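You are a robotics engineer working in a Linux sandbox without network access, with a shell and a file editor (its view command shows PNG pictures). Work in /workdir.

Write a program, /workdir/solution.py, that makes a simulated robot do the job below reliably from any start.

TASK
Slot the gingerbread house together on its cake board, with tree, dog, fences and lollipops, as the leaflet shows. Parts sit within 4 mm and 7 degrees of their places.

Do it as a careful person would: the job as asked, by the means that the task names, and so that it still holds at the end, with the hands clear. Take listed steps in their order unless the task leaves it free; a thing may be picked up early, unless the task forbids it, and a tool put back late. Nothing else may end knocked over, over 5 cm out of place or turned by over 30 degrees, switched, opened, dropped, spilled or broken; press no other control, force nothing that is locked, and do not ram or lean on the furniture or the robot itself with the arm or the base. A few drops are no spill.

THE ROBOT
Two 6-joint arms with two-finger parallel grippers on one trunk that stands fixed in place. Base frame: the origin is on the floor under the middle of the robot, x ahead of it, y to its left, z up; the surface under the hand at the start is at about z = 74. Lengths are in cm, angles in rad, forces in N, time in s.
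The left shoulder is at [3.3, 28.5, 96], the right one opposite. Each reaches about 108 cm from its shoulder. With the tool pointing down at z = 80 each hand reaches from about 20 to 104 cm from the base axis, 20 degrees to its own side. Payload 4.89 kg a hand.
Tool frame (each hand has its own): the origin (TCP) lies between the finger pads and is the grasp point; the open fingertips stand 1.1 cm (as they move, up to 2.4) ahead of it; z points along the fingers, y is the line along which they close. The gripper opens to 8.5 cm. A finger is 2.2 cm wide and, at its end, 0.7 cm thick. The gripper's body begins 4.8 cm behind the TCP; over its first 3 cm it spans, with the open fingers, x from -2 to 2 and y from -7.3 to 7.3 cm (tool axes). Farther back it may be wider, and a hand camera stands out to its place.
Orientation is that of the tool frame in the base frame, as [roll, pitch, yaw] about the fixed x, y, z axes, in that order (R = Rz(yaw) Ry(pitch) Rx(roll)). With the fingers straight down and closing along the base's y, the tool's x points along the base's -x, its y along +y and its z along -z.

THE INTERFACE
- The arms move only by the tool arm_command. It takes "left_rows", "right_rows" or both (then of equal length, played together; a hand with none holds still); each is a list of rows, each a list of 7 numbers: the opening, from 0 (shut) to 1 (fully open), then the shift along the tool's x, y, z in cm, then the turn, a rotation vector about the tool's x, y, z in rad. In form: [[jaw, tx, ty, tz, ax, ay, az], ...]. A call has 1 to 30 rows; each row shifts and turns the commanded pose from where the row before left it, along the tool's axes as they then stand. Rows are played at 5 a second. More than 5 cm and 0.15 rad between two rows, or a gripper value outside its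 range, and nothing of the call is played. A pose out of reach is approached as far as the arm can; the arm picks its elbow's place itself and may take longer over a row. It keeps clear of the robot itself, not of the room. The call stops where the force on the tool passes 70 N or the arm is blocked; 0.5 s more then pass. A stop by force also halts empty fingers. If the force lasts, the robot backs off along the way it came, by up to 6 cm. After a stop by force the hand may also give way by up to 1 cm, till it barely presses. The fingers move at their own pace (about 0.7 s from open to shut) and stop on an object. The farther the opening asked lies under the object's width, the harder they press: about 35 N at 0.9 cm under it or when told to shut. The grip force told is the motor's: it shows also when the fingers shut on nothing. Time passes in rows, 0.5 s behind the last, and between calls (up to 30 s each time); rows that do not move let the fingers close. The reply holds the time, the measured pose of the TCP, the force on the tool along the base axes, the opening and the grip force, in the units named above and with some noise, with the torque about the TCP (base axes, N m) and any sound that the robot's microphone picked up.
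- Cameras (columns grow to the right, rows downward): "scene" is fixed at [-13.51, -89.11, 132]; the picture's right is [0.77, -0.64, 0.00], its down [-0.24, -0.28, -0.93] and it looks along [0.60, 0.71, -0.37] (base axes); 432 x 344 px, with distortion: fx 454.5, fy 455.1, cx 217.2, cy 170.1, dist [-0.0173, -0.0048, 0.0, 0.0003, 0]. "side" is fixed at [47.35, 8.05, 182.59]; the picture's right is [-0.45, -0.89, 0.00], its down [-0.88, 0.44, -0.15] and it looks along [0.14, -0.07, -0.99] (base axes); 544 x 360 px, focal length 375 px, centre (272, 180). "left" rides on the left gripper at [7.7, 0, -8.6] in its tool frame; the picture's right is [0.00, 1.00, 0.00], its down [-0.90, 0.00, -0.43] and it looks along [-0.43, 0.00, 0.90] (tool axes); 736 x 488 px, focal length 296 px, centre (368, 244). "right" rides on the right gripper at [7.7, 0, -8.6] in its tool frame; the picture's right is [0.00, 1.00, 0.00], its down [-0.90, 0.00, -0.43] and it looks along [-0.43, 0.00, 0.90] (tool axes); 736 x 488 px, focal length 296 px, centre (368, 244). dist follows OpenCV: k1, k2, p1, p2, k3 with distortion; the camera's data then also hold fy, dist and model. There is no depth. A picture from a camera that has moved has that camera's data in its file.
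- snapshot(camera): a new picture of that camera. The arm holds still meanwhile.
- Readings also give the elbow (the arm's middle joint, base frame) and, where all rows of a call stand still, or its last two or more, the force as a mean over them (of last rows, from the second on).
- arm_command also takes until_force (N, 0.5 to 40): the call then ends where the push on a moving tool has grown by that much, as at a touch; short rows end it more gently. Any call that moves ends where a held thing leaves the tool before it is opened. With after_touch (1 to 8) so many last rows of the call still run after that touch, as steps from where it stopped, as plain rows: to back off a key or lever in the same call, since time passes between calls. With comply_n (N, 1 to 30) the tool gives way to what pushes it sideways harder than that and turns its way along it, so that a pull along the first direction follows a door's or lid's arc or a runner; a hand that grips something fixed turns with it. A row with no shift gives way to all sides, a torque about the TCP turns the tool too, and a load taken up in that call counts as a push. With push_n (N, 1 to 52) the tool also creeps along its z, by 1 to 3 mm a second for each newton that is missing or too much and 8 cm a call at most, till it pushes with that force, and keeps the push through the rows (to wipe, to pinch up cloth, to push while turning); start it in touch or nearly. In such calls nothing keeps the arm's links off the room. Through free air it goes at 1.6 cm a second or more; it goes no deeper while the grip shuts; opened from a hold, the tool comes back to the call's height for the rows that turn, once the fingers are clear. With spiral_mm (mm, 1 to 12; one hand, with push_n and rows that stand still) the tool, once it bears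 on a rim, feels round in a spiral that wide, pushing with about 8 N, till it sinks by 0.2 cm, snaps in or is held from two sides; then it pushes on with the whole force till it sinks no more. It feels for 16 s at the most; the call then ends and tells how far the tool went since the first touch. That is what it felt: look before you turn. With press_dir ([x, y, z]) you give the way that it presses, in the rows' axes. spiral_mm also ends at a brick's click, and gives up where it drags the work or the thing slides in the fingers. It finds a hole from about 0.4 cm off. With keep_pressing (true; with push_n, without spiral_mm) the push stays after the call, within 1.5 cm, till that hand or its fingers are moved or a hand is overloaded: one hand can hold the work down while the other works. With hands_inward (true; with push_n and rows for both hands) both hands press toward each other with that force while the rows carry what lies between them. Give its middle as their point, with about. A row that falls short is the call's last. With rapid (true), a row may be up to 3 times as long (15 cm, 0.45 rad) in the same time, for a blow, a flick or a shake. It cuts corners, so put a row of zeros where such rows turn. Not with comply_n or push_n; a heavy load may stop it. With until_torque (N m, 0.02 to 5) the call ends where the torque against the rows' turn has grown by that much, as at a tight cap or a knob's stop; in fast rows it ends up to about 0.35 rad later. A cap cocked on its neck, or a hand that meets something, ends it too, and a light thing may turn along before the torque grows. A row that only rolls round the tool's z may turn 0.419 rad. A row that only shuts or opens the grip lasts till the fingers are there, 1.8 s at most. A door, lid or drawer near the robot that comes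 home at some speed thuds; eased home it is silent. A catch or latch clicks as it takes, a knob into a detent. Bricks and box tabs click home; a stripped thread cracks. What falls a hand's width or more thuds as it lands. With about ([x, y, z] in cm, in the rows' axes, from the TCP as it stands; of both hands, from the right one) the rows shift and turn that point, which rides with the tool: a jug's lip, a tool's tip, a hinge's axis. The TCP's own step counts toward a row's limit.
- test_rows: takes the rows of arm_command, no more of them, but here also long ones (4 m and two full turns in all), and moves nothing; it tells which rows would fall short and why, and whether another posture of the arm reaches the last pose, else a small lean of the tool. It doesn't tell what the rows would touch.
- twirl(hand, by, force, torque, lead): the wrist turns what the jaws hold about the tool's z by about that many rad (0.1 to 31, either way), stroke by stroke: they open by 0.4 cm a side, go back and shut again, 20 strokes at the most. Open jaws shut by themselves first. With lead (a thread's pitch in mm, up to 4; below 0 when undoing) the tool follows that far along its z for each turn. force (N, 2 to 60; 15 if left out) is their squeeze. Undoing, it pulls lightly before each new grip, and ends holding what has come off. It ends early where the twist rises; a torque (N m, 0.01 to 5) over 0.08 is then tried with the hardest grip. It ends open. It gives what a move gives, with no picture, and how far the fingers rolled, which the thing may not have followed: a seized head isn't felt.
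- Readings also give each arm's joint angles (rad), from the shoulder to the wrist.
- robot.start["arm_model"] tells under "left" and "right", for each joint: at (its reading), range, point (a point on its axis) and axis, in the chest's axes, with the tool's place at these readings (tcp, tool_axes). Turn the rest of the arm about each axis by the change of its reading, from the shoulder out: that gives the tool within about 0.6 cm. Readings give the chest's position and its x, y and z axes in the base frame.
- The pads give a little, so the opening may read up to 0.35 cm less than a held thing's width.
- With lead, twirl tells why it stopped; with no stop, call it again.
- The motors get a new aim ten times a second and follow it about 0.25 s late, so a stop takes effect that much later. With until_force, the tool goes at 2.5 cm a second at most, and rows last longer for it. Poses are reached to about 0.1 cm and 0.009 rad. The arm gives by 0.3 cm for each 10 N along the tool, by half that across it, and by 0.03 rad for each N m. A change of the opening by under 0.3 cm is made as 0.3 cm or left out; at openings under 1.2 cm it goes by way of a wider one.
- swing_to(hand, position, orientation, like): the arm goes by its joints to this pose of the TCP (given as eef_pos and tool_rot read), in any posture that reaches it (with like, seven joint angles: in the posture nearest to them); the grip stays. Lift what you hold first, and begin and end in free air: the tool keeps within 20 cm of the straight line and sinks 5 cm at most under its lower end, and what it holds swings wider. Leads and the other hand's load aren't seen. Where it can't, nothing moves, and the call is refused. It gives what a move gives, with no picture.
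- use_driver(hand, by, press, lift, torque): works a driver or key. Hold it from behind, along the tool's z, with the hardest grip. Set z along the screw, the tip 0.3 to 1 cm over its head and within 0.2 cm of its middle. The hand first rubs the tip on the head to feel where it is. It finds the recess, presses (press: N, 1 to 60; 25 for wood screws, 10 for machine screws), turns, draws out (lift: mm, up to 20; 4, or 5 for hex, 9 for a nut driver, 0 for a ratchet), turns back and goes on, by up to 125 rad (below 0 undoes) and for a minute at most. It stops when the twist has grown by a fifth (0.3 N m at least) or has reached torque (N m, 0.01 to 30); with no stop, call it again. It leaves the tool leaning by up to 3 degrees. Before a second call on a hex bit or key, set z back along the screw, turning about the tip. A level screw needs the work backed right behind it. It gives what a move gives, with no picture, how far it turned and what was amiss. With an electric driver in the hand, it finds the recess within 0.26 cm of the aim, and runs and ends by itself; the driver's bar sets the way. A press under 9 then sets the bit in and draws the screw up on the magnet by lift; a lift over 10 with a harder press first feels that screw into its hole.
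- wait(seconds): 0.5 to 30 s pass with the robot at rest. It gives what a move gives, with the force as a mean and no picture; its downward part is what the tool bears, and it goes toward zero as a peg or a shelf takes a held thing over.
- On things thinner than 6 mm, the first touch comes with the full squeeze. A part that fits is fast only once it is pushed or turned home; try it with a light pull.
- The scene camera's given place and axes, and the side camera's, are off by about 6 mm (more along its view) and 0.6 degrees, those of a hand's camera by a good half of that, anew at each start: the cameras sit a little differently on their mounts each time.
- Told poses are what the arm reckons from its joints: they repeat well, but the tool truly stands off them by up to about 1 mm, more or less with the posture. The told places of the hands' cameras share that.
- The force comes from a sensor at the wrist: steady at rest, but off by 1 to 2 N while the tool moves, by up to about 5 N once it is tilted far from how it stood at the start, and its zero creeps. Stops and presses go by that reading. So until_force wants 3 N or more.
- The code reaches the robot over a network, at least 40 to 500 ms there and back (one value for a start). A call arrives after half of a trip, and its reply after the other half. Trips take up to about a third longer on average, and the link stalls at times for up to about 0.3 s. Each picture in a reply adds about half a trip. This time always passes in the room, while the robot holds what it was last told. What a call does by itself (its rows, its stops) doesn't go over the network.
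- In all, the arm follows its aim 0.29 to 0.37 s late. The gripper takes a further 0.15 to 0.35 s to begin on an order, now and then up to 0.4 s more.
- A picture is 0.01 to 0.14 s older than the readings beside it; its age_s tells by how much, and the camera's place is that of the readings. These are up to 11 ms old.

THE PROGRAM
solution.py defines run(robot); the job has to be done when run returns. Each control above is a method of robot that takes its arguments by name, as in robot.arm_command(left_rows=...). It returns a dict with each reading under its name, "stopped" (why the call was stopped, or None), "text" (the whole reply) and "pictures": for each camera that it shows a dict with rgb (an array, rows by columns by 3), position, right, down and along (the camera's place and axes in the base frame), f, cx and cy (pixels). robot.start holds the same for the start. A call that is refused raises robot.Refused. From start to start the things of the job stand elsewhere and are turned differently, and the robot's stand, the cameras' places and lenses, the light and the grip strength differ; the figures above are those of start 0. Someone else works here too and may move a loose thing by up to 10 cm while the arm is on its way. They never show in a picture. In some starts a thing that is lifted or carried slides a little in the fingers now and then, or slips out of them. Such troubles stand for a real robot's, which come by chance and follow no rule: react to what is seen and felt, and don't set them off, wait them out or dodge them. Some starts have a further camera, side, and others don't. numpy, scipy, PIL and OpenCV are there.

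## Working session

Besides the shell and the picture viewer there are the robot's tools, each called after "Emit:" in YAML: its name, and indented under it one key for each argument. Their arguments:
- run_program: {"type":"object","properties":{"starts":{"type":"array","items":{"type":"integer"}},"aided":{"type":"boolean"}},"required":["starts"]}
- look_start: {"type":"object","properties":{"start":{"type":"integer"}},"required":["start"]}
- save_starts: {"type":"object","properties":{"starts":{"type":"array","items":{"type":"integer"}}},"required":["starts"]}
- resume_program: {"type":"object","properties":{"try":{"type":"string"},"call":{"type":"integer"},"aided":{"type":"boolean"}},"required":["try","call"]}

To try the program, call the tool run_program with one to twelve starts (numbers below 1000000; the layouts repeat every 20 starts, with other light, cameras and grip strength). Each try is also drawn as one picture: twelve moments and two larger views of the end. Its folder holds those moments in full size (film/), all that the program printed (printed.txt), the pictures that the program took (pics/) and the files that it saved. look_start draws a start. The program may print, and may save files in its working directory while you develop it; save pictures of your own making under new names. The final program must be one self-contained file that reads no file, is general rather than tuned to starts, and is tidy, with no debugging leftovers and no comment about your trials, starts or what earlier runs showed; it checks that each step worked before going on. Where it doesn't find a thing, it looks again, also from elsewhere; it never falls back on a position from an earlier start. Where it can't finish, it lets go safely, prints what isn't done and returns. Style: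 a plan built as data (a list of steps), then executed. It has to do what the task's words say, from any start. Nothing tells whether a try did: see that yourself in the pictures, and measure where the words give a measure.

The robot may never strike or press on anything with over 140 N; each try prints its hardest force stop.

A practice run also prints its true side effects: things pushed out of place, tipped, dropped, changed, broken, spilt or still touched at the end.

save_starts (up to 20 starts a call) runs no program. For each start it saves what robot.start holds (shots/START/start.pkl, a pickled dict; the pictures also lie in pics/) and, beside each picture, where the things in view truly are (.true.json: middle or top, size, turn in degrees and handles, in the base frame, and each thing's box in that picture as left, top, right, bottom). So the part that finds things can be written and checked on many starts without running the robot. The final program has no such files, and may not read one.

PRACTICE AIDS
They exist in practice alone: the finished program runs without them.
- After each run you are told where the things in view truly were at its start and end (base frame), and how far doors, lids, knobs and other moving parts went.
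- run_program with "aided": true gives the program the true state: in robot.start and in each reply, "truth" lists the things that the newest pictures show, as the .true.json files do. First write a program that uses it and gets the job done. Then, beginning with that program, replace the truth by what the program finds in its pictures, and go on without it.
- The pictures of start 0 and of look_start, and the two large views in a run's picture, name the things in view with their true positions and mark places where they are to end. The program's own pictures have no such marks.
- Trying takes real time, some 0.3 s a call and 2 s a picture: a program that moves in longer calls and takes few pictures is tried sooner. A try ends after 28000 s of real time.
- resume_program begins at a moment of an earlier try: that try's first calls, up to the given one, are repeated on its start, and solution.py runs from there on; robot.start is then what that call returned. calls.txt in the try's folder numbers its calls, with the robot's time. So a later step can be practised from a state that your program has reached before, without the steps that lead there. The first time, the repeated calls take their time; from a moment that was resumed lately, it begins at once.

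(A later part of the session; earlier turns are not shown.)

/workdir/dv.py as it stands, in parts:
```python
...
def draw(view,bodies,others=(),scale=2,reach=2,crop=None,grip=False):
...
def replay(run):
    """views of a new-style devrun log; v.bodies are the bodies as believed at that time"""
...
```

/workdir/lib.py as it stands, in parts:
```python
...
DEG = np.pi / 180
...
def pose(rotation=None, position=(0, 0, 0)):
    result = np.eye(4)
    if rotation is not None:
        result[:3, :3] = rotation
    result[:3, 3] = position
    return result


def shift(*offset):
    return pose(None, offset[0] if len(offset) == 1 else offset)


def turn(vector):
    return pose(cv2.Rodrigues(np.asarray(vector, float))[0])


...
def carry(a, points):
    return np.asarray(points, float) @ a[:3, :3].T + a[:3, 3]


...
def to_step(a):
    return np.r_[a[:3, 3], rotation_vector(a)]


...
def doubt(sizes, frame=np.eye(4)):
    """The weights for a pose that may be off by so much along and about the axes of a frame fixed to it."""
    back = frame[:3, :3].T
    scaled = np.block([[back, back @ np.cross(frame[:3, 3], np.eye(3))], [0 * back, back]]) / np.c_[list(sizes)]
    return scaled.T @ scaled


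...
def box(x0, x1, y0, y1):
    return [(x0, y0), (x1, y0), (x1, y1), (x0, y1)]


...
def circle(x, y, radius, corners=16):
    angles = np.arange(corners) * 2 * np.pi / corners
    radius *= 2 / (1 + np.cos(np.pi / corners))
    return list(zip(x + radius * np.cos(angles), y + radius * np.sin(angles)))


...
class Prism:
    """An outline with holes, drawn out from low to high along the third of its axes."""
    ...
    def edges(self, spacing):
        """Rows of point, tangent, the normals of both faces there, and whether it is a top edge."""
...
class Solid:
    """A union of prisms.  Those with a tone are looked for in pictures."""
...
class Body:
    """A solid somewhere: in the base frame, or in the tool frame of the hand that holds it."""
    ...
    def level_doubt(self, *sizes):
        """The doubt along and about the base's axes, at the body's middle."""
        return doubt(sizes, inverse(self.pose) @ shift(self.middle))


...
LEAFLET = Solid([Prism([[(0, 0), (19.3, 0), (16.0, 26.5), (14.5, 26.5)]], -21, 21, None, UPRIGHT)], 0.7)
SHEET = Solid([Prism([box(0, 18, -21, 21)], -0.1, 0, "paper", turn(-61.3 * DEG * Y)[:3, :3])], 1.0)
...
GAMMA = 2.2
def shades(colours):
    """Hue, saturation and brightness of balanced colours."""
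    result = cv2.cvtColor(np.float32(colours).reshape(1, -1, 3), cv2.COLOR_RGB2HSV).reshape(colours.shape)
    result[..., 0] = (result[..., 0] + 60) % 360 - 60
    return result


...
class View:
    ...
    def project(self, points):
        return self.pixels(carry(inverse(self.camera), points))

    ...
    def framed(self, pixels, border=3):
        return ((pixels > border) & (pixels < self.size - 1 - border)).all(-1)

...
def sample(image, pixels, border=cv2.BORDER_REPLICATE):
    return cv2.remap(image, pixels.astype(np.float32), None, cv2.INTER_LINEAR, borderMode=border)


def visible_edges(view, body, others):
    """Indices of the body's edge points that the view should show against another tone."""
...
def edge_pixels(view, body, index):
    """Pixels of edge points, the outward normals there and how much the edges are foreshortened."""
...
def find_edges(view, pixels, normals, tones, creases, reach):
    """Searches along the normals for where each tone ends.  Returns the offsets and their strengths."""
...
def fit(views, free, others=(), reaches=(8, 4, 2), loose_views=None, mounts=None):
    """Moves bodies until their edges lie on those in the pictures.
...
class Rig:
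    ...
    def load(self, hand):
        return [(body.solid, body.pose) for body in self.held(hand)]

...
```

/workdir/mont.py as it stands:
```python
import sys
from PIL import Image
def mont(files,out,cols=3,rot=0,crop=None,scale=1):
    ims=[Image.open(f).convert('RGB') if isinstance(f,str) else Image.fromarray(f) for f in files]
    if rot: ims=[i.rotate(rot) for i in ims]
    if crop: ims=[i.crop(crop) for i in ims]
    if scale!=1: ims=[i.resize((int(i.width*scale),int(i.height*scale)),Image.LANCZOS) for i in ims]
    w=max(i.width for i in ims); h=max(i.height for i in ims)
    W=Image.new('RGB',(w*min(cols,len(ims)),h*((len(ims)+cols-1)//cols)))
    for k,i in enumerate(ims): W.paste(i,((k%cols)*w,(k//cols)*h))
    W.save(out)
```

View /workdir/pics/a.png

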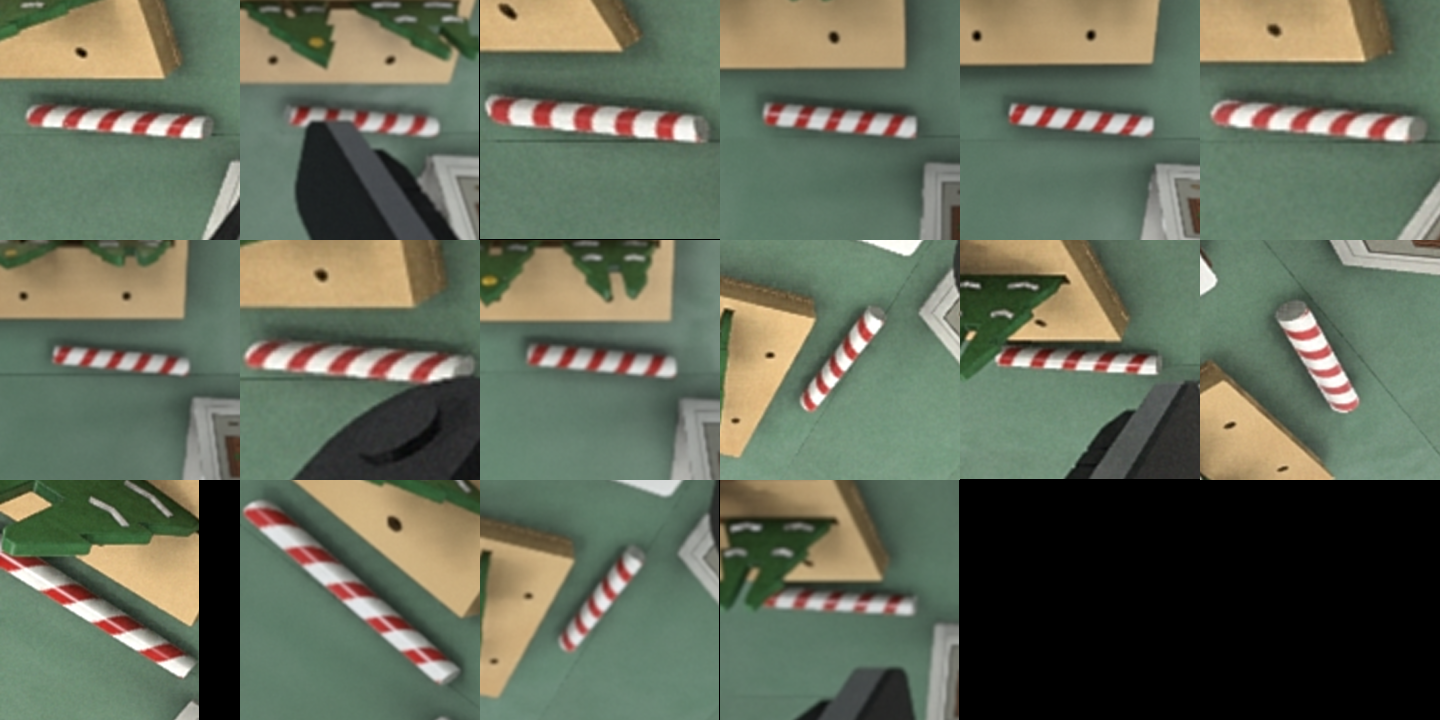

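```bash
cd /workdir && cat > t17.py <<'EOF'
from dv import *
from mont import mont
V,M=replay('018_start5')
w=V[82]; B=w.bodies
part=[b for b in B if 'pepper' in b.name][0]
print(part.middle)
vs=V[[82,83,84,85]]
for v in V[78:86]: print(v.number,v.hand,v.log['call'])
print(fit(vs,{part:doubt((.4,.4,.4,.1,.1,.1))},B,(8,4,2))[part],part.middle)
ims=[]
for v in vs:
    im=draw(v,[part],B,5,2,'auto'); s=700/max(im.shape[:2]); ims.append(cv2.resize(im,None,fx=s,fy=s,interpolation=cv2.INTER_AREA))
    idx=visible_edges(v,part,B); px,n,_=edge_pixels(v,part,idx)
    off,sc=find_edges(v,px,n,part.solid.tones[idx],part.solid.edges[idx,12]>0,2)
    inner=shades(sample(v.light,(px-2*n)[None])[0]**(1/GAMMA))
    bad=(sc<.2)|(abs(off)>1.2)
    print(v.number,np.c_[inner,off,sc][bad][::5].round(2))
mont(ims,'pics/a.png',2)
EOF
python3 t17.py
```

```text
[84.273 -5.848 74.717]
78 right 395
79 left 397
80 right 399
81 right 401
82 right 405
83 left 407
84 right 410
85 right 412
Match(expected=310, found=159) [85.869 -5.825 74.759]
82 [[44.21  0.09  1.39  0.68  0.01]
 [40.79  0.09  1.37 -2.37  0.01]
 [41.1   0.09  1.36  0.82  0.01]
 [48.45  0.11  0.91 -2.88  0.33]
 [48.15  0.11  0.87 -3.04  0.28]
 [48.83  0.11  0.85 -3.06  0.33]
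 [50.22  0.11  0.85  2.51  0.22]
 [44.61  0.09  1.12 -1.64  0.01]
 [42.49  0.08  1.29 -1.12  0.01]]
83 [[37.9   0.09  1.61  0.17  0.01]
 [42.3   0.08  1.66  1.6   0.  ]
 [40.99  0.08  1.64  3.67  0.11]
 [42.27  0.08  1.62  1.95  0.  ]
 [47.79  0.11  1.17 -2.68  0.32]
 [43.81  0.08  1.32 -1.93  0.26]
 [47.84  0.07  1.51  2.89  0.16]]
84 [[45.64  0.12  1.17 -0.58  0.02]
 [42.57  0.1   1.36 -2.    0.25]
 [44.73  0.14  1.05 -1.75  0.07]
 [44.68  0.14  1.09  0.94  0.07]
 [45.84  0.13  1.13  0.55  0.12]
 [47.99  0.14  0.99  1.    0.06]
 [46.23  0.14  1.09  2.4   0.02]
 [39.42  0.09  1.56  0.86  0.04]
 [41.83  0.11  1.26  0.54  0.02]]
85 [[45.2   0.08  1.39  1.15  0.  ]
 [42.69  0.08  1.46  3.92  0.03]
 [42.51  0.09  1.48 -2.92  0.02]
 [43.21  0.09  1.44 -2.95  0.02]
 [42.02  0.08  1.35 -0.85  0.01]]
```

View /workdir/pics/a.png

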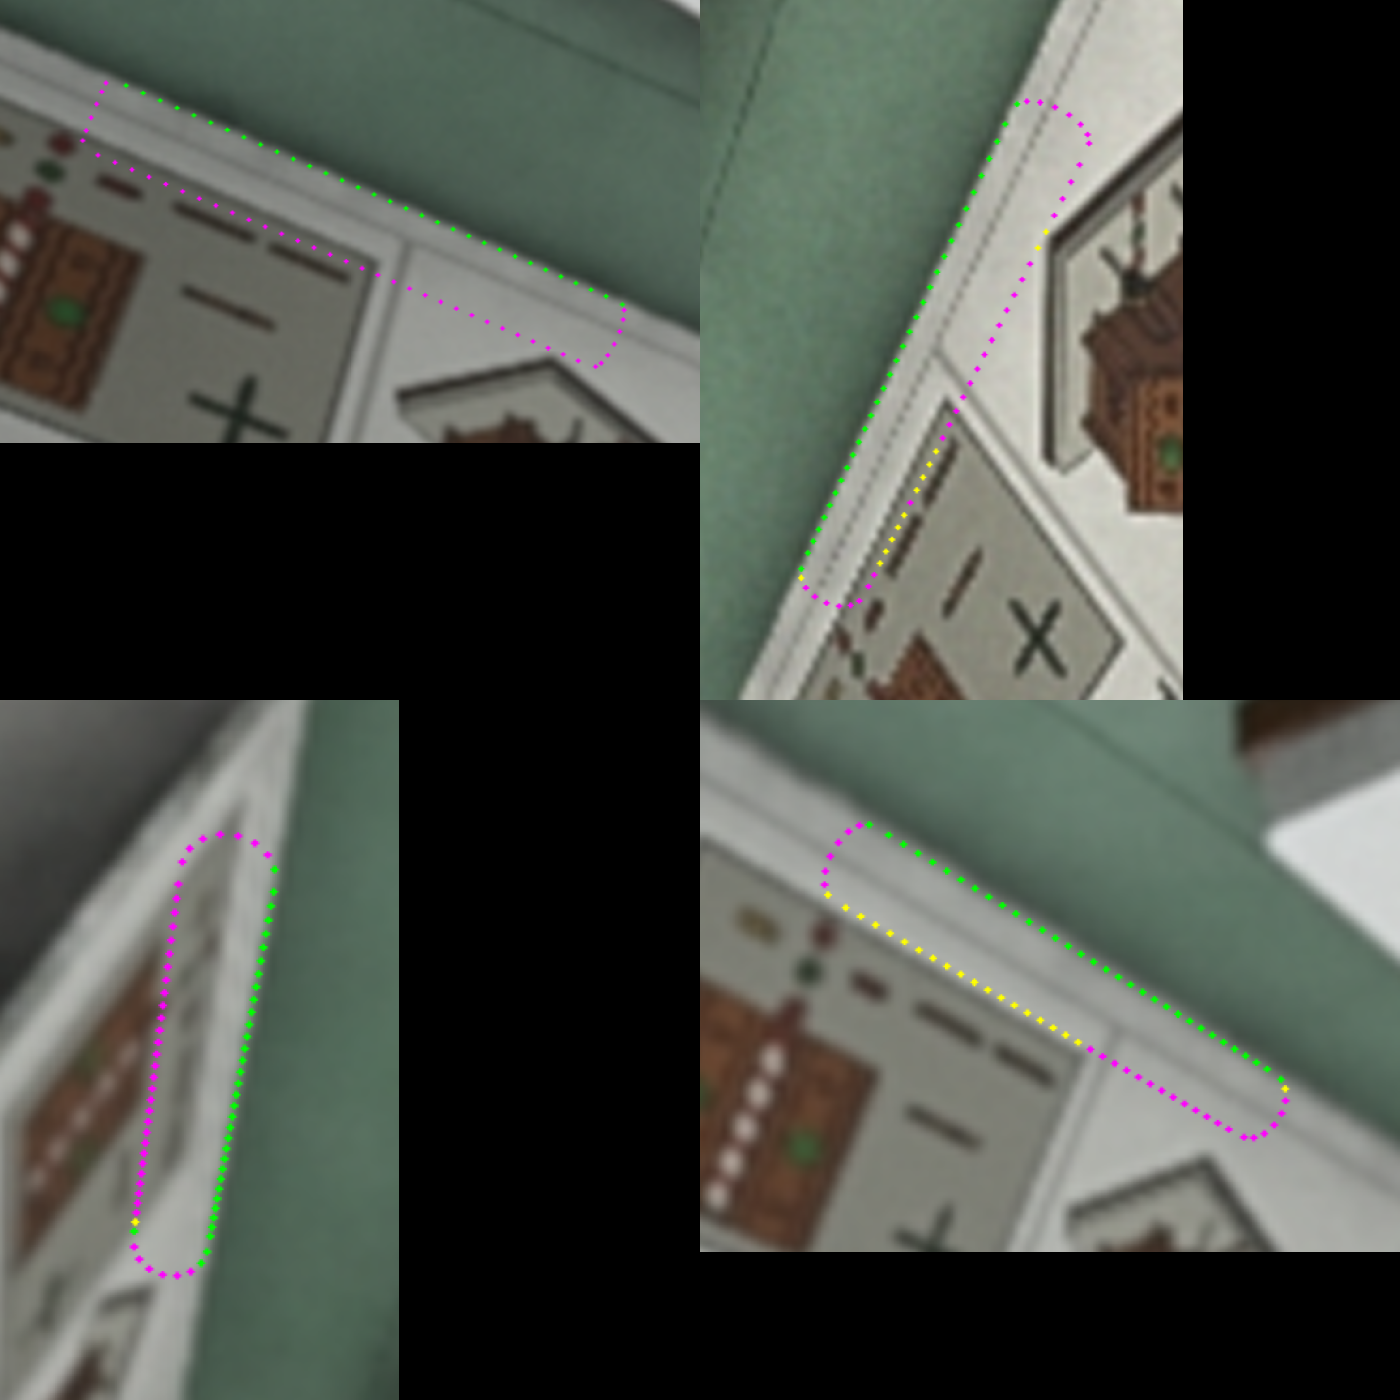

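```bash
cd /workdir && grep -h "leaflet" runs/018_start*/trace.txt runs/01[67]*/trace.txt | cut -c1-260; cat > t17.py <<'EOF'
from dv import *
from mont import mont
V,M=replay('018_start5')
w=V[30]; B=w.bodies; L=w.all[1]
print([t for n in range(10) for t in V[n].log['truth'] if 'leaf' in t['name']][0])
ims=[]
S=Body(SHEET,L.pose.copy())
for n in (2,3,4,5):
    v=V[n]
    im=draw(v,[S],[b for b in B if b is not L],1,4)
    for p in v.project(carry(L.pose,LEAFLET.outline)):
        if v.framed(p): cv2.circle(im,tuple(int(x) for x in p),1,(0,255,255),-1)
    ims.append(im)
mont(ims,'pics/a.png',2)
EOF
python3 t17.py
```

```text
[48]  -> leaflet (array([103.54,   9.73,  87.3 ]), np.float64(-0.703050397641817)) ['[-0.64 -0.07 0.04][-0.2 -0. -0. ]', '[0.04 0.18 0.03][ 0.  0.3 -0.3]']
[47]  -> leaflet (array([100.51,   5.3 ,  87.3 ]), np.float64(-7.290605449842162)) ['[-0.18 0.26 0.16][-0.1 0.2 -0.1]', '[-0.  -0.09 0.45][-0.1 -0.3 0. ]']
[44]  -> leaflet (array([103.25,   6.08,  87.3 ]), np.float64(-1.4139659359097716)) vs truth [ 0.25  0.88 -0.  ] tilt 0 ['[ 0.12 0.29 -0.83][-0.4 0.2 0. ]', '[-0.54 0.03 0.46][ 0.2 -0. -0.3]']
[44]  -> leaflet (array([93.95,  5.4 , 87.3 ]), np.float64(-3.412525239338008)) ['[-0.18 0.27 0.16][-0.1 0.2 -0.2]', '[ 0.02 -0.09 0.43][-0.1 -0.3 0. ]']
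[44]  -> leaflet (array([93.97,  5.55, 87.3 ]), np.float64(-3.5064102930763057)) ['[-0.19 0.27 0.15][-0.1 0.2 -0.1]', '[ 0.  -0.07 0.42][-0.1 -0.3 0. ]']
[44]  -> leaflet (array([96.29, -6.01, 87.3 ]), np.float64(0.3803373344900652)) ['[ 0.17 0.15 -0.33][ 0.1 -0.2 0.2]', '[ 0.04 -0.22 0.02][ 0.1 -0.1 0.2]']Traceback (most recent call last):
  File "/workdir/t17.py", line 5, in <module>
    print([t for n in range(10) for t in V[n].log['truth'] if 'leaf' in t['name']][0])
          ~~~~~~~~~~~~~~~~~~~~~~~~~~~~~~~~~~~~~~~~~~~~~~~~~~~~~~~~~~~~~~~~~~~~~~~~^^^
IndexError: list index out of range
```

View /workdir/pics/a.png

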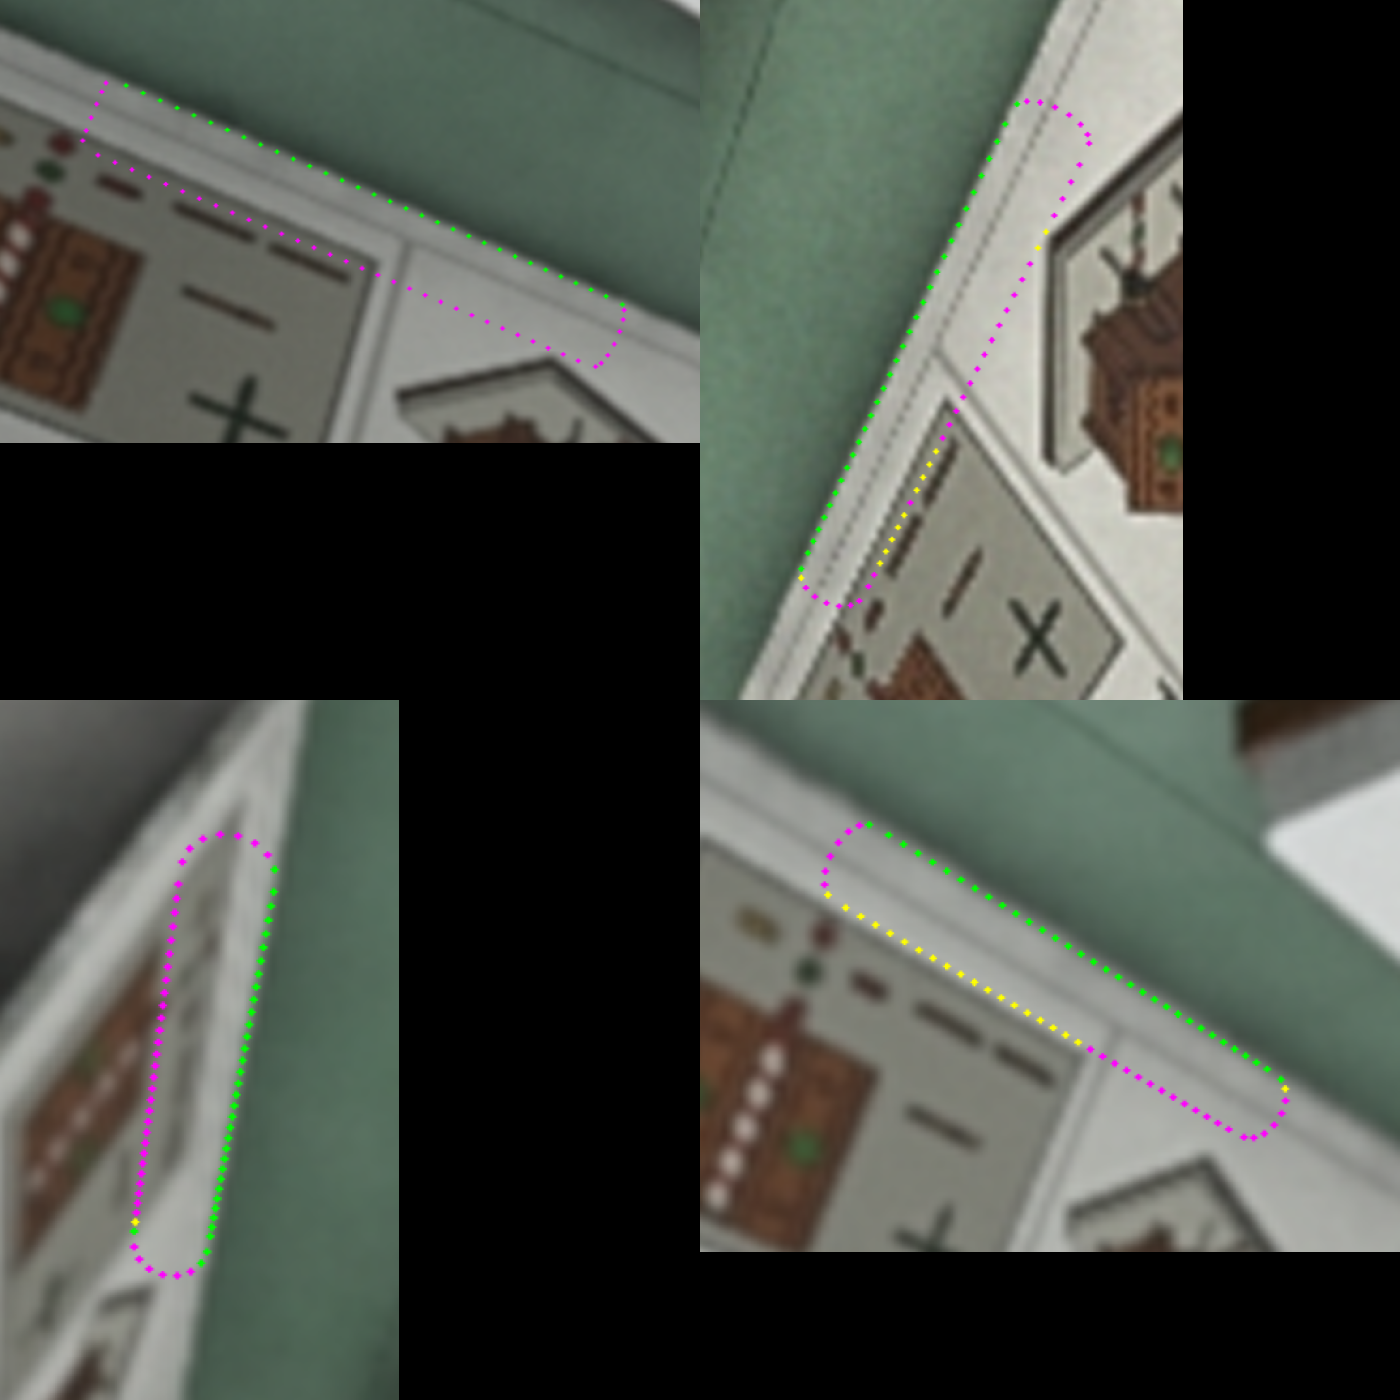

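```bash
cd /workdir && ls runs | tr '\n' ' '; python3 - <<'EOF'
import json,glob
for s in range(20):
    T={}
    for f in glob.glob(f'/workdir/shots/{s}/pics/*.true.json'):
        d=json.load(open(f)); d=d if isinstance(d,list) else d.get('things',d)
        for t in d:
            if 'leaf' in t['name']: T=t
    print(s,T.get('centre'),T.get('yaw'),T.get('size'))
EOF
cat > t17.py <<'EOF'
from dv import *
from mont import mont
V,M=replay('018_start5')
w=V[30]; B=w.bodies; L=w.all[1]
SH=Solid([Prism([box(0, 30.2, -21, 21)], -0.1, 0, "paper", turn(-61.3 * DEG * Y)[:3, :3])], 1.0)
S=Body(SH,shift(93.96,5.5,74)@turn(-3.5*DEG*Z)@shift(-9.65,0,0))
vs=V[0:20]
print(fit(vs,{S:S.level_doubt(2,2,.05,.002,.002,.1)},[b for b in B if b is not L],(16,8,4,2))[S],carry(S.pose,LEAFLET.middle),np.degrees(to_step(S.pose)[5]))
ims=[]
for n in (2,3,4,5):
    v=V[n]
    im=draw(v,[S],[b for b in B if b is not L],1,4)
    ims.append(im)
mont(ims,'pics/a.png',2)
EOF
python3 t17.py
```

```text
002_start1 003_start0 004_start0 005_start0 006_start0 007_start0 008_start0 009_start0 012_start1 012_start10 012_start12 012_start13 012_start16 012_start19 012_start2 012_start7 013_start0 014_start0 015_start2 015_start4 016_start4 016_start5 017_start5 017_start8 018_start0 018_start5 0 None None None
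1 None None None
2 None None None
3 None None None
4 None None None
5 None None None
6 None None None
7 None None None
8 None None None
9 None None None
10 None None None
11 None None None
12 None None None
13 None None None
14 None None None
15 None None None
16 None None None
17 None None None
18 None None None
19 None None None
Match(expected=1045, found=844) [94.043  4.829 87.447] -3.4449452235496927
```

View /workdir/pics/a.png

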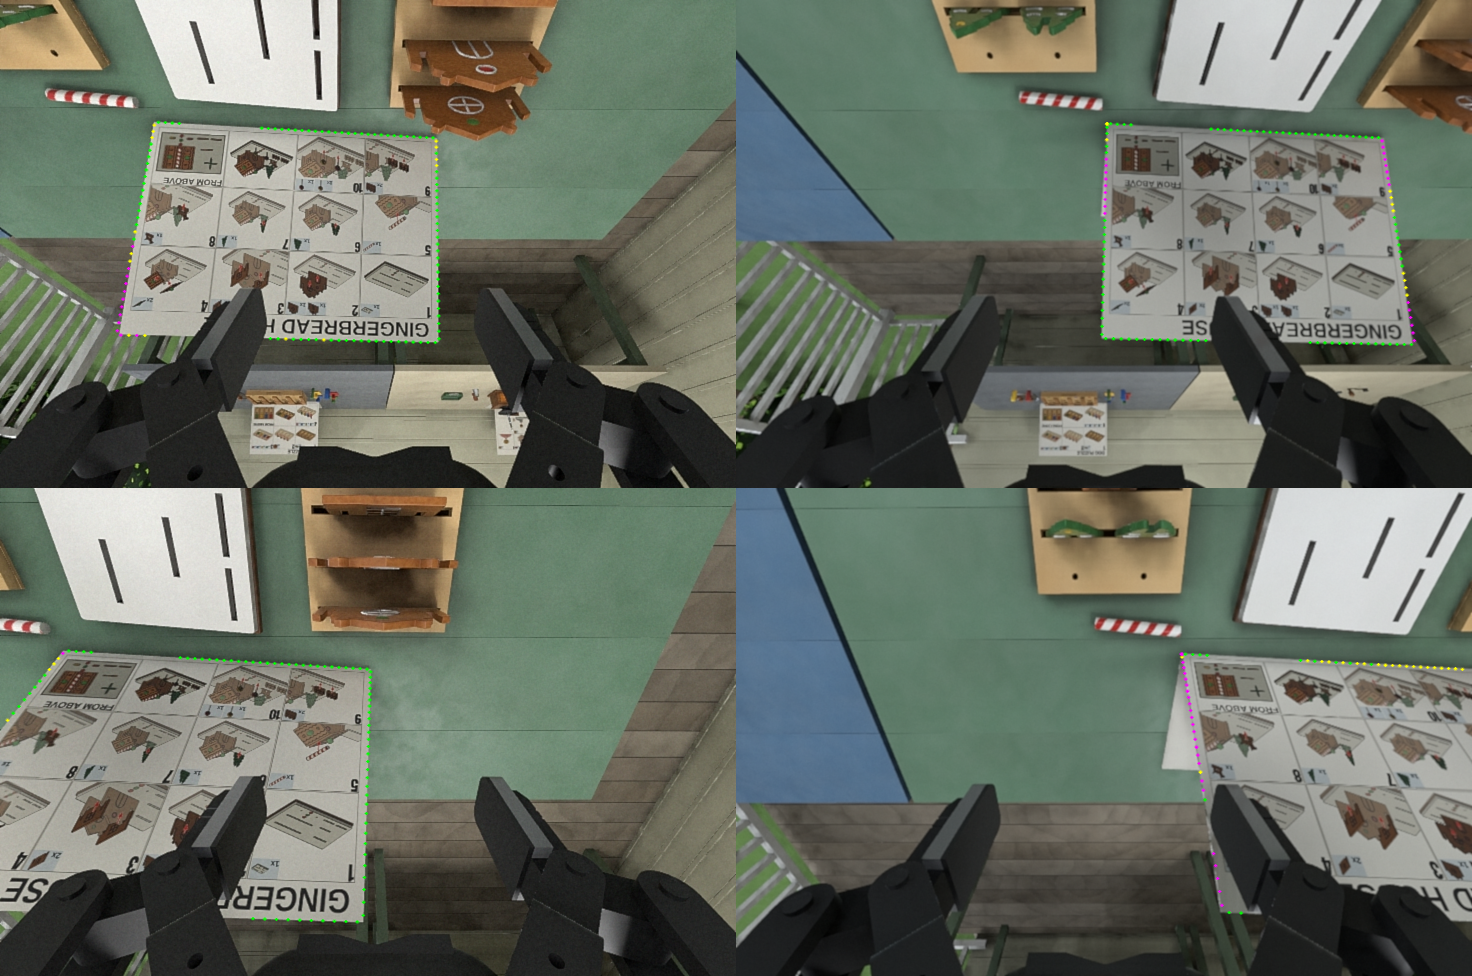

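```bash
cd /workdir && sed -n 1,95p src/a_geometry.py && cat src/d_motion.py
```

```text
"""Slots a gingerbread house together on its cake board with two arms.

Every thing on the table has a solid model.  The models are fitted to the edges
in the hand cameras' pictures, and the same models are used to choose grips and
paths that keep clear.  The job is the list PLAN at the end of the file.
Lengths are in cm, angles in rad; poses are 4 x 4 matrices.
"""
import contextlib
import functools
import itertools
from dataclasses import dataclass, replace

import cv2
import numpy as np
from scipy.linalg import block_diag
from scipy.spatial.transform import Rotation

# ------------------------------------------------------------------ poses

DEG = np.pi / 180
X, Y, Z = np.eye(3)


def pose(rotation=None, position=(0, 0, 0)):
    result = np.eye(4)
    if rotation is not None:
        result[:3, :3] = rotation
    result[:3, 3] = position
    return result


def shift(*offset):
    return pose(None, offset[0] if len(offset) == 1 else offset)


def turn(vector):
    return pose(cv2.Rodrigues(np.asarray(vector, float))[0])


def inverse(a):
    return pose(a[:3, :3].T, -a[:3, :3].T @ a[:3, 3])


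def carry(a, points):
    return np.asarray(points, float) @ a[:3, :3].T + a[:3, 3]


def rotation_vector(a):
    m = a[:3, :3]
    sine = np.array([m[2, 1] - m[1, 2], m[0, 2] - m[2, 0], m[1, 0] - m[0, 1]]) / 2
    cosine = (np.trace(m) - 1) / 2
    if cosine < -0.999:
        return cv2.Rodrigues(np.ascontiguousarray(m))[0].ravel()
    size = np.linalg.norm(sine)
    return sine if size < 1e-9 else sine / size * np.arctan2(size, cosine)


def from_step(step):
    """The pose for a shift and a rotation vector, given as six numbers."""
    return shift(step[:3]) @ turn(step[3:])


def to_step(a):
    return np.r_[a[:3, 3], rotation_vector(a)]


def gap(a, b):
    """The distance and the angle between two poses."""
    step = to_step(inverse(a) @ b)
    return np.linalg.norm(step[:3]), np.linalg.norm(step[3:])


def between(a, b, share):
    return a @ from_step(share * to_step(inverse(a) @ b))


def about(point, vector):
    """A turn about an axis through the given point."""
    return shift(point) @ turn(vector) @ shift(-np.asarray(point, float))


def unit(vector):
    return vector / np.maximum(np.linalg.norm(vector, axis=-1, keepdims=True), 1e-12)


def axes(y, z, position=(0, 0, 0)):
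    """The pose with this z axis and its y axis as near to y as can be."""
    z = unit(np.asarray(z, float))
    x = unit(np.cross(y, z))
    return pose(np.column_stack([x, np.cross(z, x), z]), position)


def turns(vectors):
    """The poses for many rotation vectors."""
    result = np.tile(np.eye(4), (len(vectors), 1, 1))


# ----------------------------------------------------------------- motion

HANDS = ("left", "right")
DOWN = pose(np.diag([-1.0, 1.0, -1.0]))
DETOURS = 400
ROOM = 2.2


class Trouble(Exception):
    """A step didn't work out."""


def other(hand):
    return HANDS[hand == "left"]


def from_reading(position, angles):
    roll, pitch, yaw = angles
    return shift(position) @ turn(yaw * Z) @ turn(pitch * Y) @ turn(roll * X)


class Arm:
    """The kinematics of one arm, elbow up.

    A posture is: pan, the upper arm's lean, the elbow's bend, the lean of the
    wrist's link, the tool's angle to the shoulder's axis, and the tool's roll.
    """

    def __init__(self, model, chest):
        base, shoulder, _, elbow, wrist, knuckle, flange = np.array(model["point"]) + chest
        tool_z = np.array(model["axis"][6]) * np.sign(np.array(model["axis"][6]) @ (model["tcp"] + chest - flange))
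        side = unit(np.array(model["axis"][1]))
        self.base = base
        self.upper_offset, self.fore_offset, self.wrist_offset = (np.array([shoulder, elbow, knuckle]) - base) @ side
        self.upper = np.linalg.norm(np.cross(elbow - shoulder, side))
        self.fore = np.linalg.norm(np.cross(wrist - elbow, side))
        self.link = np.linalg.norm(np.cross(flange - knuckle, tool_z))
        self.hand = (model["tcp"] + chest - knuckle) @ tool_z
        self.ranges = np.array(model["range"])

    def posture(self, tool, strict=True):
        """The posture for a tool pose; None where that is out of reach or too near a limit."""
        tool_z = tool[:3, 2]
        centre = tool[:3, 3] - self.hand * tool_z - self.base
        pan = np.arctan2(centre[1], centre[0]) - np.arcsin(np.clip(self.wrist_offset / np.hypot(*centre[:2]), -1, 1))
        out, side = np.array([np.cos(pan), np.sin(pan), 0]), np.array([-np.sin(pan), np.cos(pan), 0])
        link_axis = unit(np.cross(tool_z, side))
        radial, height = (centre - self.link * link_axis) @ out, centre[2] - self.link * link_axis[2]
        cosine = (radial ** 2 + height ** 2 - self.upper ** 2 - self.fore ** 2) / (2 * self.upper * self.fore)
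        bend = np.arccos(np.clip(cosine, -1, 1))
        lean = np.arctan2(radial, height) - np.arctan2(self.fore * np.sin(bend), self.upper + self.fore * np.cos(bend))
        roll = np.arctan2(np.cross(link_axis, -tool[:3, 0]) @ tool_z, -link_axis @ tool[:3, 0])
        result = np.array([pan, lean, bend, np.arctan2(link_axis @ out, link_axis[2]), np.arccos(tool_z @ side), roll])
        return result if not strict or self.allows(result) else None

    def allows(self, posture):
        _, lean, bend, link_lean, tool_angle, roll = posture
        wrist = lean + bend + np.pi / 2 - link_lean
        return (0.3 < bend < self.ranges[3][1] - 0.25 and self.ranges[1][0] + 0.2 < lean < self.ranges[1][1] - 0.2
                and 0.1 < wrist < 3.4 and np.sin(tool_angle) > 0.4 and abs(roll) < self.ranges[6][1] - 0.1)

    def strain(self, *tools):
        """How awkward the worst of these tool poses is for the arm; infinite if one is out of reach."""
        postures = [self.posture(tool) for tool in tools]
        if any(posture is None for posture in postures):
            return np.inf
        return max(3 * max(0.6 - bend, 0) + 3 * max(0.75 - np.sin(tool_angle), 0) + 0.1 * abs(roll)
                   + max(abs(roll) - 2.4, 0) for _, _, bend, _, tool_angle, roll in postures)

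    def detours(self, first, last, passable, tries):
        """Grows random branches from both ends of a move and yields ways that join them."""
        random, trees = np.random.default_rng(0), ([[first]], [[last]])
        for side in itertools.islice(itertools.cycle((0, 1)), tries):
            branch = trees[side][random.integers(len(trees[side]))]
            posture = branch[-1] + random.normal(size=6) * (0.12, 0.15, 0.2, 0.15, 0.15, 0.3)
            if self.allows(posture) and passable(branch[-1], posture):
                trees[side].append(branch + [posture])
                for far in (trees[1 - side][0], trees[1 - side][-1]):
                    if passable(posture, far[-1]):
                        yield (branch + [posture] + far[::-1])[::1 - 2 * side]

    def _chain(self, posture):
        pan, lean, bend, link_lean, tool_angle, _ = posture
        out, side = np.array([np.cos(pan), np.sin(pan), 0]), np.array([-np.sin(pan), np.cos(pan), 0])
        upper, fore, link_axis = (np.sin(a) * out + np.cos(a) * Z for a in (lean, lean + bend, link_lean))
        elbow = self.base + self.upper * upper
        tool_z = np.cos(tool_angle) * side + np.sin(tool_angle) * np.cross(side, link_axis)
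        return side, elbow, elbow + self.fore * fore, link_axis, tool_z

    def tool(self, posture):
        side, _, wrist, link_axis, tool_z = self._chain(posture)
        position = wrist + self.wrist_offset * side + self.link * link_axis + self.hand * tool_z
        return axes(np.cross(link_axis, tool_z), tool_z, position) @ turn(posture[5] * Z)

    def balls(self, posture):
        """Balls that cover the arm up to the gripper, as rows of centre and radius."""
        side, elbow, wrist, link_axis, tool_z = self._chain(posture)
        knuckle = wrist + self.wrist_offset * side
        centre = knuckle + self.link * link_axis
        inward = np.sign(self.wrist_offset) * side
        rods = [(self.base + self.upper_offset * side, elbow + self.upper_offset * side, 7.0, 6),
                (elbow + self.fore_offset * side, wrist + self.fore_offset * side, 5.2, 9),
                (wrist - 2 * inward, knuckle, 4.8, 4), (knuckle - 2 * link_axis, centre, 4.8, 4),
                (centre - 2 * tool_z, centre + 9 * tool_z, 4.6, 4)]
        return np.vstack([np.c_[np.linspace(a, b, count), np.full(count, radius)] for a, b, radius, count in rods])


class Rig:
    """The robot and what it knows of the things around it."""

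    def __init__(self, robot):
        self.robot = robot
        self.reading = robot.start
        chest = np.array(robot.start["chest position"])
        self.arms = {hand: Arm(robot.start["arm_model"][hand], chest) for hand in HANDS}
        self.aim = {hand: self.tool(hand) for hand in HANDS}
        self.order = {hand: min(self.opening(hand), FULL_OPENING) for hand in HANDS}
        self.nominal = {hand: inverse(self.tool(hand)) @ self._camera(robot.start["pictures"][hand]) for hand in HANDS}
        self.mounts = {hand: Mount(self.nominal[hand]) for hand in HANDS}
        self.bodies = []
        self.floor = TABLE

    # readings

    def tool(self, hand):
        return from_reading(self.reading[f"{hand}_eef_pos"], self.reading[f"{hand}_tool_rot"])

    def opening(self, hand):
        return self.reading[f"{hand}_grip_width"]

    def force(self, hand):
        return np.array(self.reading[f"{hand}_contact_force"])

    def grip_force(self, hand):
        return self.reading[f"{hand}_grasp_force"]

    def where(self, body):
        return body.pose if body.hand is None else self.tool(body.hand) @ body.pose

    def held(self, hand):
        return [body for body in self.bodies if body.hand == hand]

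    @staticmethod
    def _camera(picture):
        return axes(picture["down"], picture["along"], picture["position"])

    def view(self, hand, picture=None):
        picture = picture or self.robot.snapshot(camera=hand)["pictures"][hand]
        return self.view_from(hand, self._camera(picture) @ inverse(self.nominal[hand]), self.opening(hand), picture)

    def view_from(self, hand, tool, opening, picture=None):
        """The view from this tool pose; without a picture it serves to tell what would be in sight."""
        tools = {other(hand): self.tool(other(hand)), hand: tool}
        openings = {other(hand): self.opening(other(hand)), hand: opening}
        openings = {name: width + 0.2 * bool(self.held(name)) for name, width in openings.items()}
        return View(hand, picture or self.robot.start["pictures"][hand], tools, openings, self.mounts[hand])

    # commands

    def play(self, hand, poses, opening=None, rest=0, **options):
        """Leads the tool through the poses.  Returns False if the robot stopped on the way."""
        if opening is not None:
            self.order[hand] = float(np.clip(opening, 0, FULL_OPENING))
        jaw, rows, last = self.order[hand] / FULL_OPENING, [], self.aim[hand]
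        for target in poses:
            distance, angle = gap(last, target)
            count = int(max(distance / 4.5, angle / 0.14)) + 1
            for goal in [between(last, target, (k + 1) / count) for k in range(count)]:
                rows.append([jaw, *map(float, to_step(inverse(last) @ goal))])
                last = goal
        rows += [[jaw, 0, 0, 0, 0, 0, 0]] * rest
        for first in range(0, len(rows), 30):
            self.reading = self.robot.arm_command(**{f"{hand}_rows": rows[first:first + 30]}, **options)
            if self.reading["stopped"]:
                break
        distance, angle = gap(last, self.tool(hand))
        arrived = not self.reading["stopped"] and distance < 0.6 and angle < 0.05
        self.aim[hand] = last if arrived and "push_n" not in options and "comply_n" not in options else self.tool(hand)
        return arrived

    def line(self, hand, goal, step=3.0, **options):
        """Moves the tool straight to a pose, by so many cm a row."""
        start = self.aim[hand]
        count = int(gap(start, goal)[0] / step) + 1
        return self.play(hand, [between(start, goal, (k + 1) / count) for k in range(count)], **options)

    def set_opening(self, hand, opening):
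        self.play(hand, [], opening, rest=5)

    def home_in(self, hand, goal, way, points):
        """Comes to a pose against `way`, again with a correction while points that ride with the tool miss their line.

        Returns the pose that has to be ordered for it.
        """
        order = goal
        for _ in range(4):
            self.line(hand, shift(0.5 * way) @ order, 1.0)
            self.line(hand, order, 0.25, rest=4)
            miss = carry(self.tool(hand), points) - carry(goal, points)
            if np.linalg.norm(np.cross(miss, way), axis=1).max() < 0.03:
                break
            order = order @ between(np.eye(4), inverse(self.tool(hand)) @ goal, 0.8)
        return self.aim[hand]

    # clearances

    def hand_room(self, tool, shape, load=(), ignore=(), within=2.0):
        """The least gap between the things at rest and a gripper of this shape at this pose, with its load."""
        movers = [(shape, tool)] + [(solid, tool @ offset) for solid, offset in load]
        room = min(within, min(carry(place, solid.skin)[:, 2].min() for solid, place in movers) - self.floor)
        for body in self.bodies:
            if body.hand is None and body not in ignore:
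                for solid, place in movers:
                    room = min(room, clearance(solid, place, body.solid, body.pose, max(room, 0.01)))
        return room

    def _balls(self, hand, posture, load):
        """Balls that cover an arm's links, and balls that cover its gripper and its load."""
        tool = self.arms[hand].tool(posture)
        fingers = np.array([[0, 0, -11, 4.6], [0, 3.5, -6, 3.2], [0, -3.5, -6, 3.2], [0, 3, -0.5, 2.8],
                            [0, -3, -0.5, 2.8], [8.4, 0, -10.2, 3.3]])
        extra = [np.r_[carry(tool @ offset, solid.middle), solid.radius] for solid, offset in load]
        return self.arms[hand].balls(posture), np.vstack([np.c_[carry(tool, fingers[:, :3]), fingers[:, 3]], *extra])

    def load(self, hand):
        return [(body.solid, body.pose) for body in self.held(hand)]

    def arm_room(self, hand, posture):
        """The least gap between the arm's links and the things at rest."""
        balls = self.arms[hand].balls(posture)[6:]
        room = (balls[:, 2] - balls[:, 3]).min() - self.floor
        for body in self.bodies:
            local = carry(inverse(body.pose), balls[:, :3])
            if body.hand is None and np.linalg.norm(local - body.solid.middle, axis=1).min() < body.solid.radius + 9:
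                room = min(room, (body.solid.distance(local, 9) - balls[:, 3]).min())
        return room

    def links_room(self, hand, posture, opposite):
        """The least gaps between the two arms: where a link is concerned, and roughly between the hands."""
        def room(a, b):
            return (np.linalg.norm(a[:, None, :3] - b[:, :3], axis=2) - a[:, 3:] - b[:, 3]).min()

        links, end = self._balls(hand, posture, self.load(hand))
        far_links, far_end = self._balls(other(hand), opposite, self.load(other(hand)))
        return min(room(links, far_links), room(links, far_end), room(end, far_links)), room(end, far_end)

    def arms_room(self, hand, posture, shape):
        """The least gap between this arm and the other one as it stands, with their loads."""
        name = other(hand)
        links, hands = self.links_room(hand, posture, self.arms[name].posture(self.tool(name), False))
        if hands < 3:
            tool = self.arms[hand].tool(posture)
            mine = [(shape, np.eye(4))] + self.load(hand)
            theirs = [(gripper(self.opening(name)), np.eye(4))] + self.load(name)
            hands = min(clearance(a, tool @ a_pose, b, self.tool(name) @ b_pose)
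                        for a, a_pose in mine for b, b_pose in theirs)
        return min(links, hands)

    def is_clear(self, hand, posture, shape, room=ROOM):
        return (self.arms_room(hand, posture, shape) > room and self.arm_room(hand, posture) > min(room, 1.5)
                and self.hand_room(self.arms[hand].tool(posture), shape, self.load(hand), within=max(room, 0) + 0.1) > room)

    # paths

    def escape(self, hand, tool, opening, shape, ways):
        """The nearest pose on a straight, clear line from this one where a gripper of that shape has room all round."""
        arm, slim = self.arms[hand], gripper(opening)
        inward = unit((arm.base - tool[:3, 3]) * (1, 1, 0))
        least = min(self.hand_room(tool, slim, self.load(hand)), 0.6) - 0.3
        back = -tool[:3, 2]
        for way in (*ways, *((Z, back) if self.held(hand) else (back, Z)), unit(Z + 0.5 * inward), unit(Z + 2 * inward)):
            for run in range(21):
                posture = arm.posture(shift(run * way) @ tool, run > 0)
                if posture is None or run and not self.is_clear(hand, posture, slim, least):
                    break
                if self.is_clear(hand, posture, shape):
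                    return shift(run * way) @ tool
        return None

    def _stretch(self, hand, first, last):
        arm = self.arms[hand]
        distance, _ = gap(arm.tool(first), arm.tool(last))
        change = np.abs(last - first)
        count = int(max(distance / 2.5, np.linalg.norm([change[0] + change[5], change[3], change[4]]) / 0.1)) + 1
        return [first + (last - first) * (k + 1) / count for k in range(count)]

    def route(self, hand, goal, opening, ways=(), tries=0):
        """Tool poses through free air from near the hand to near the goal, or None; so many detours may be tried."""
        arm, shape = self.arms[hand], gripper(opening, filled=not self.held(hand))
        start = self.escape(hand, self.aim[hand], self.opening(hand),
                            gripper(max(opening, self.opening(hand)), filled=not self.held(hand)), ways)
        end = None if start is None else self.escape(hand, goal, opening, shape, ways)
        if end is None:
            return None
        first, last = arm.posture(start, False), arm.posture(end, False)

        def through(stops):
            return [p for a, b in zip(stops, stops[1:]) if np.abs(a - b).max() > 1e-3 for p in self._stretch(hand, a, b)]

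        def passable(*stops):
            postures = through(stops)
            return all(arm.tool(postures[k])[0, 3] > 25 and self.is_clear(hand, postures[k], shape, ROOM - 0.2)
                       for k in sorted(range(len(postures)), key=lambda k: (k % 4, k)))

        def raised(tool, height):
            for back in (0, 4, 10, 18):
                toward = unit((arm.base - tool[:3, 3]) * (1, 1, 0))
                posture = arm.posture(shift(max(height - tool[2, 3], 0) * Z + back * toward) @ tool)
                if posture is not None:
                    return posture

        low, home = min(start[2, 3], end[2, 3]), arm.posture(self.home(hand))
        plans = [[first, last]]
        plans += [[first, raised(start, low + rise), raised(end, low + rise), last] for rise in (3, 6, 10, 15, 21, 28)]
        plans += [[first, raised(start, height), home, raised(end, height), last] for height in (low + 6, 104, 112)]
        for stops in itertools.chain(plans, arm.detours(first, last, passable, tries)):
            if all(stop is not None for stop in stops) and passable(*stops):
                return [start] + [arm.tool(posture) for posture in through(stops)[:-1]] + [end]
        return None

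    def follow(self, hand, path, goal, opening=None):
        """Goes straight to a route's first pose, sets the fingers, takes the route and goes straight on to the goal."""
        if gap(self.aim[hand], path[0])[0] > 0.1 and not self.line(hand, path[0], 1.5):
            return False
        if gap(path[-1], goal)[0] < 0.1:
            return self.play(hand, path, opening, rest=4)
        return self.play(hand, path, opening, rest=1) and self.line(hand, goal, 1.5, rest=4)

    def home(self, hand):
        return shift(44, 40 if hand == "left" else -40, 104) @ DOWN

    def travel(self, hand, goal, opening=None, ways=()):
        """Takes the hand to a pose; the other arm, if it is empty, makes way where it has to.

        Close to things it moves in straight lines, along one of the `ways` if it may be.
        """
        name, width = other(hand), opening or self.opening(hand)
        posture = self.arms[hand].posture(goal)
        if posture is None:
            raise Trouble(f"the {hand} hand can't reach where it has to go")
        free = self.held(name) or self.arms_room(hand, posture, gripper(width)) > ROOM
        path = self.route(hand, goal, width, ways) if free else None
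        if path is None:
            if not self.held(name):
                self.park(name)
            path = self.route(hand, goal, width, ways, DETOURS)
        if path is None:
            raise Trouble(f"the {hand} hand finds no clear way")
        if not self.follow(hand, path, goal, opening):
            raise Trouble(f"the {hand} hand didn't get there: {self.reading['stopped'] or 'it fell short'}")

    def park(self, hand):
        if max(gap(self.aim[hand], self.home(hand))) < 0.01:
            return True
        path = self.route(hand, self.home(hand), self.opening(hand), tries=DETOURS)
        return bool(path) and self.follow(hand, path, self.home(hand))

    def make_way(self, hand, tools, opening):
        """Parks the other arm if this one would come too near it at one of the tool poses."""
        postures = [self.arms[hand].posture(tool, False) for tool in tools]
        if min(self.arms_room(hand, posture, gripper(opening)) for posture in postures) < 2 and not self.park(other(hand)):
            raise Trouble(f"the {other(hand)} arm can't make way")

    @contextlib.contextmanager
    def keeping_high(self):
        """Keeps the hands above anything that may stand on the table unseen."""
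        for hand in HANDS:
            if self.tool(hand)[2, 3] < 100:
                self.park(hand)
        self.floor = TABLE + 16
        try:
            yield
        finally:
            self.floor = TABLE

    def viewpoint(self, hand, target, distance, azimuth, dip, roll=0.0):
        """The tool pose whose camera looks at the target toward this azimuth, dipping so far under the level."""
        along = np.array([np.cos(azimuth) * np.cos(dip), np.sin(azimuth) * np.cos(dip), -np.sin(dip)])
        right = np.array([-np.sin(azimuth), np.cos(azimuth), 0])
        camera = axes(np.cross(along, right), along, target - distance * along) @ turn(roll * Z) @ turn(-0.15 * X)
        return camera @ inverse(self.nominal[hand])
```

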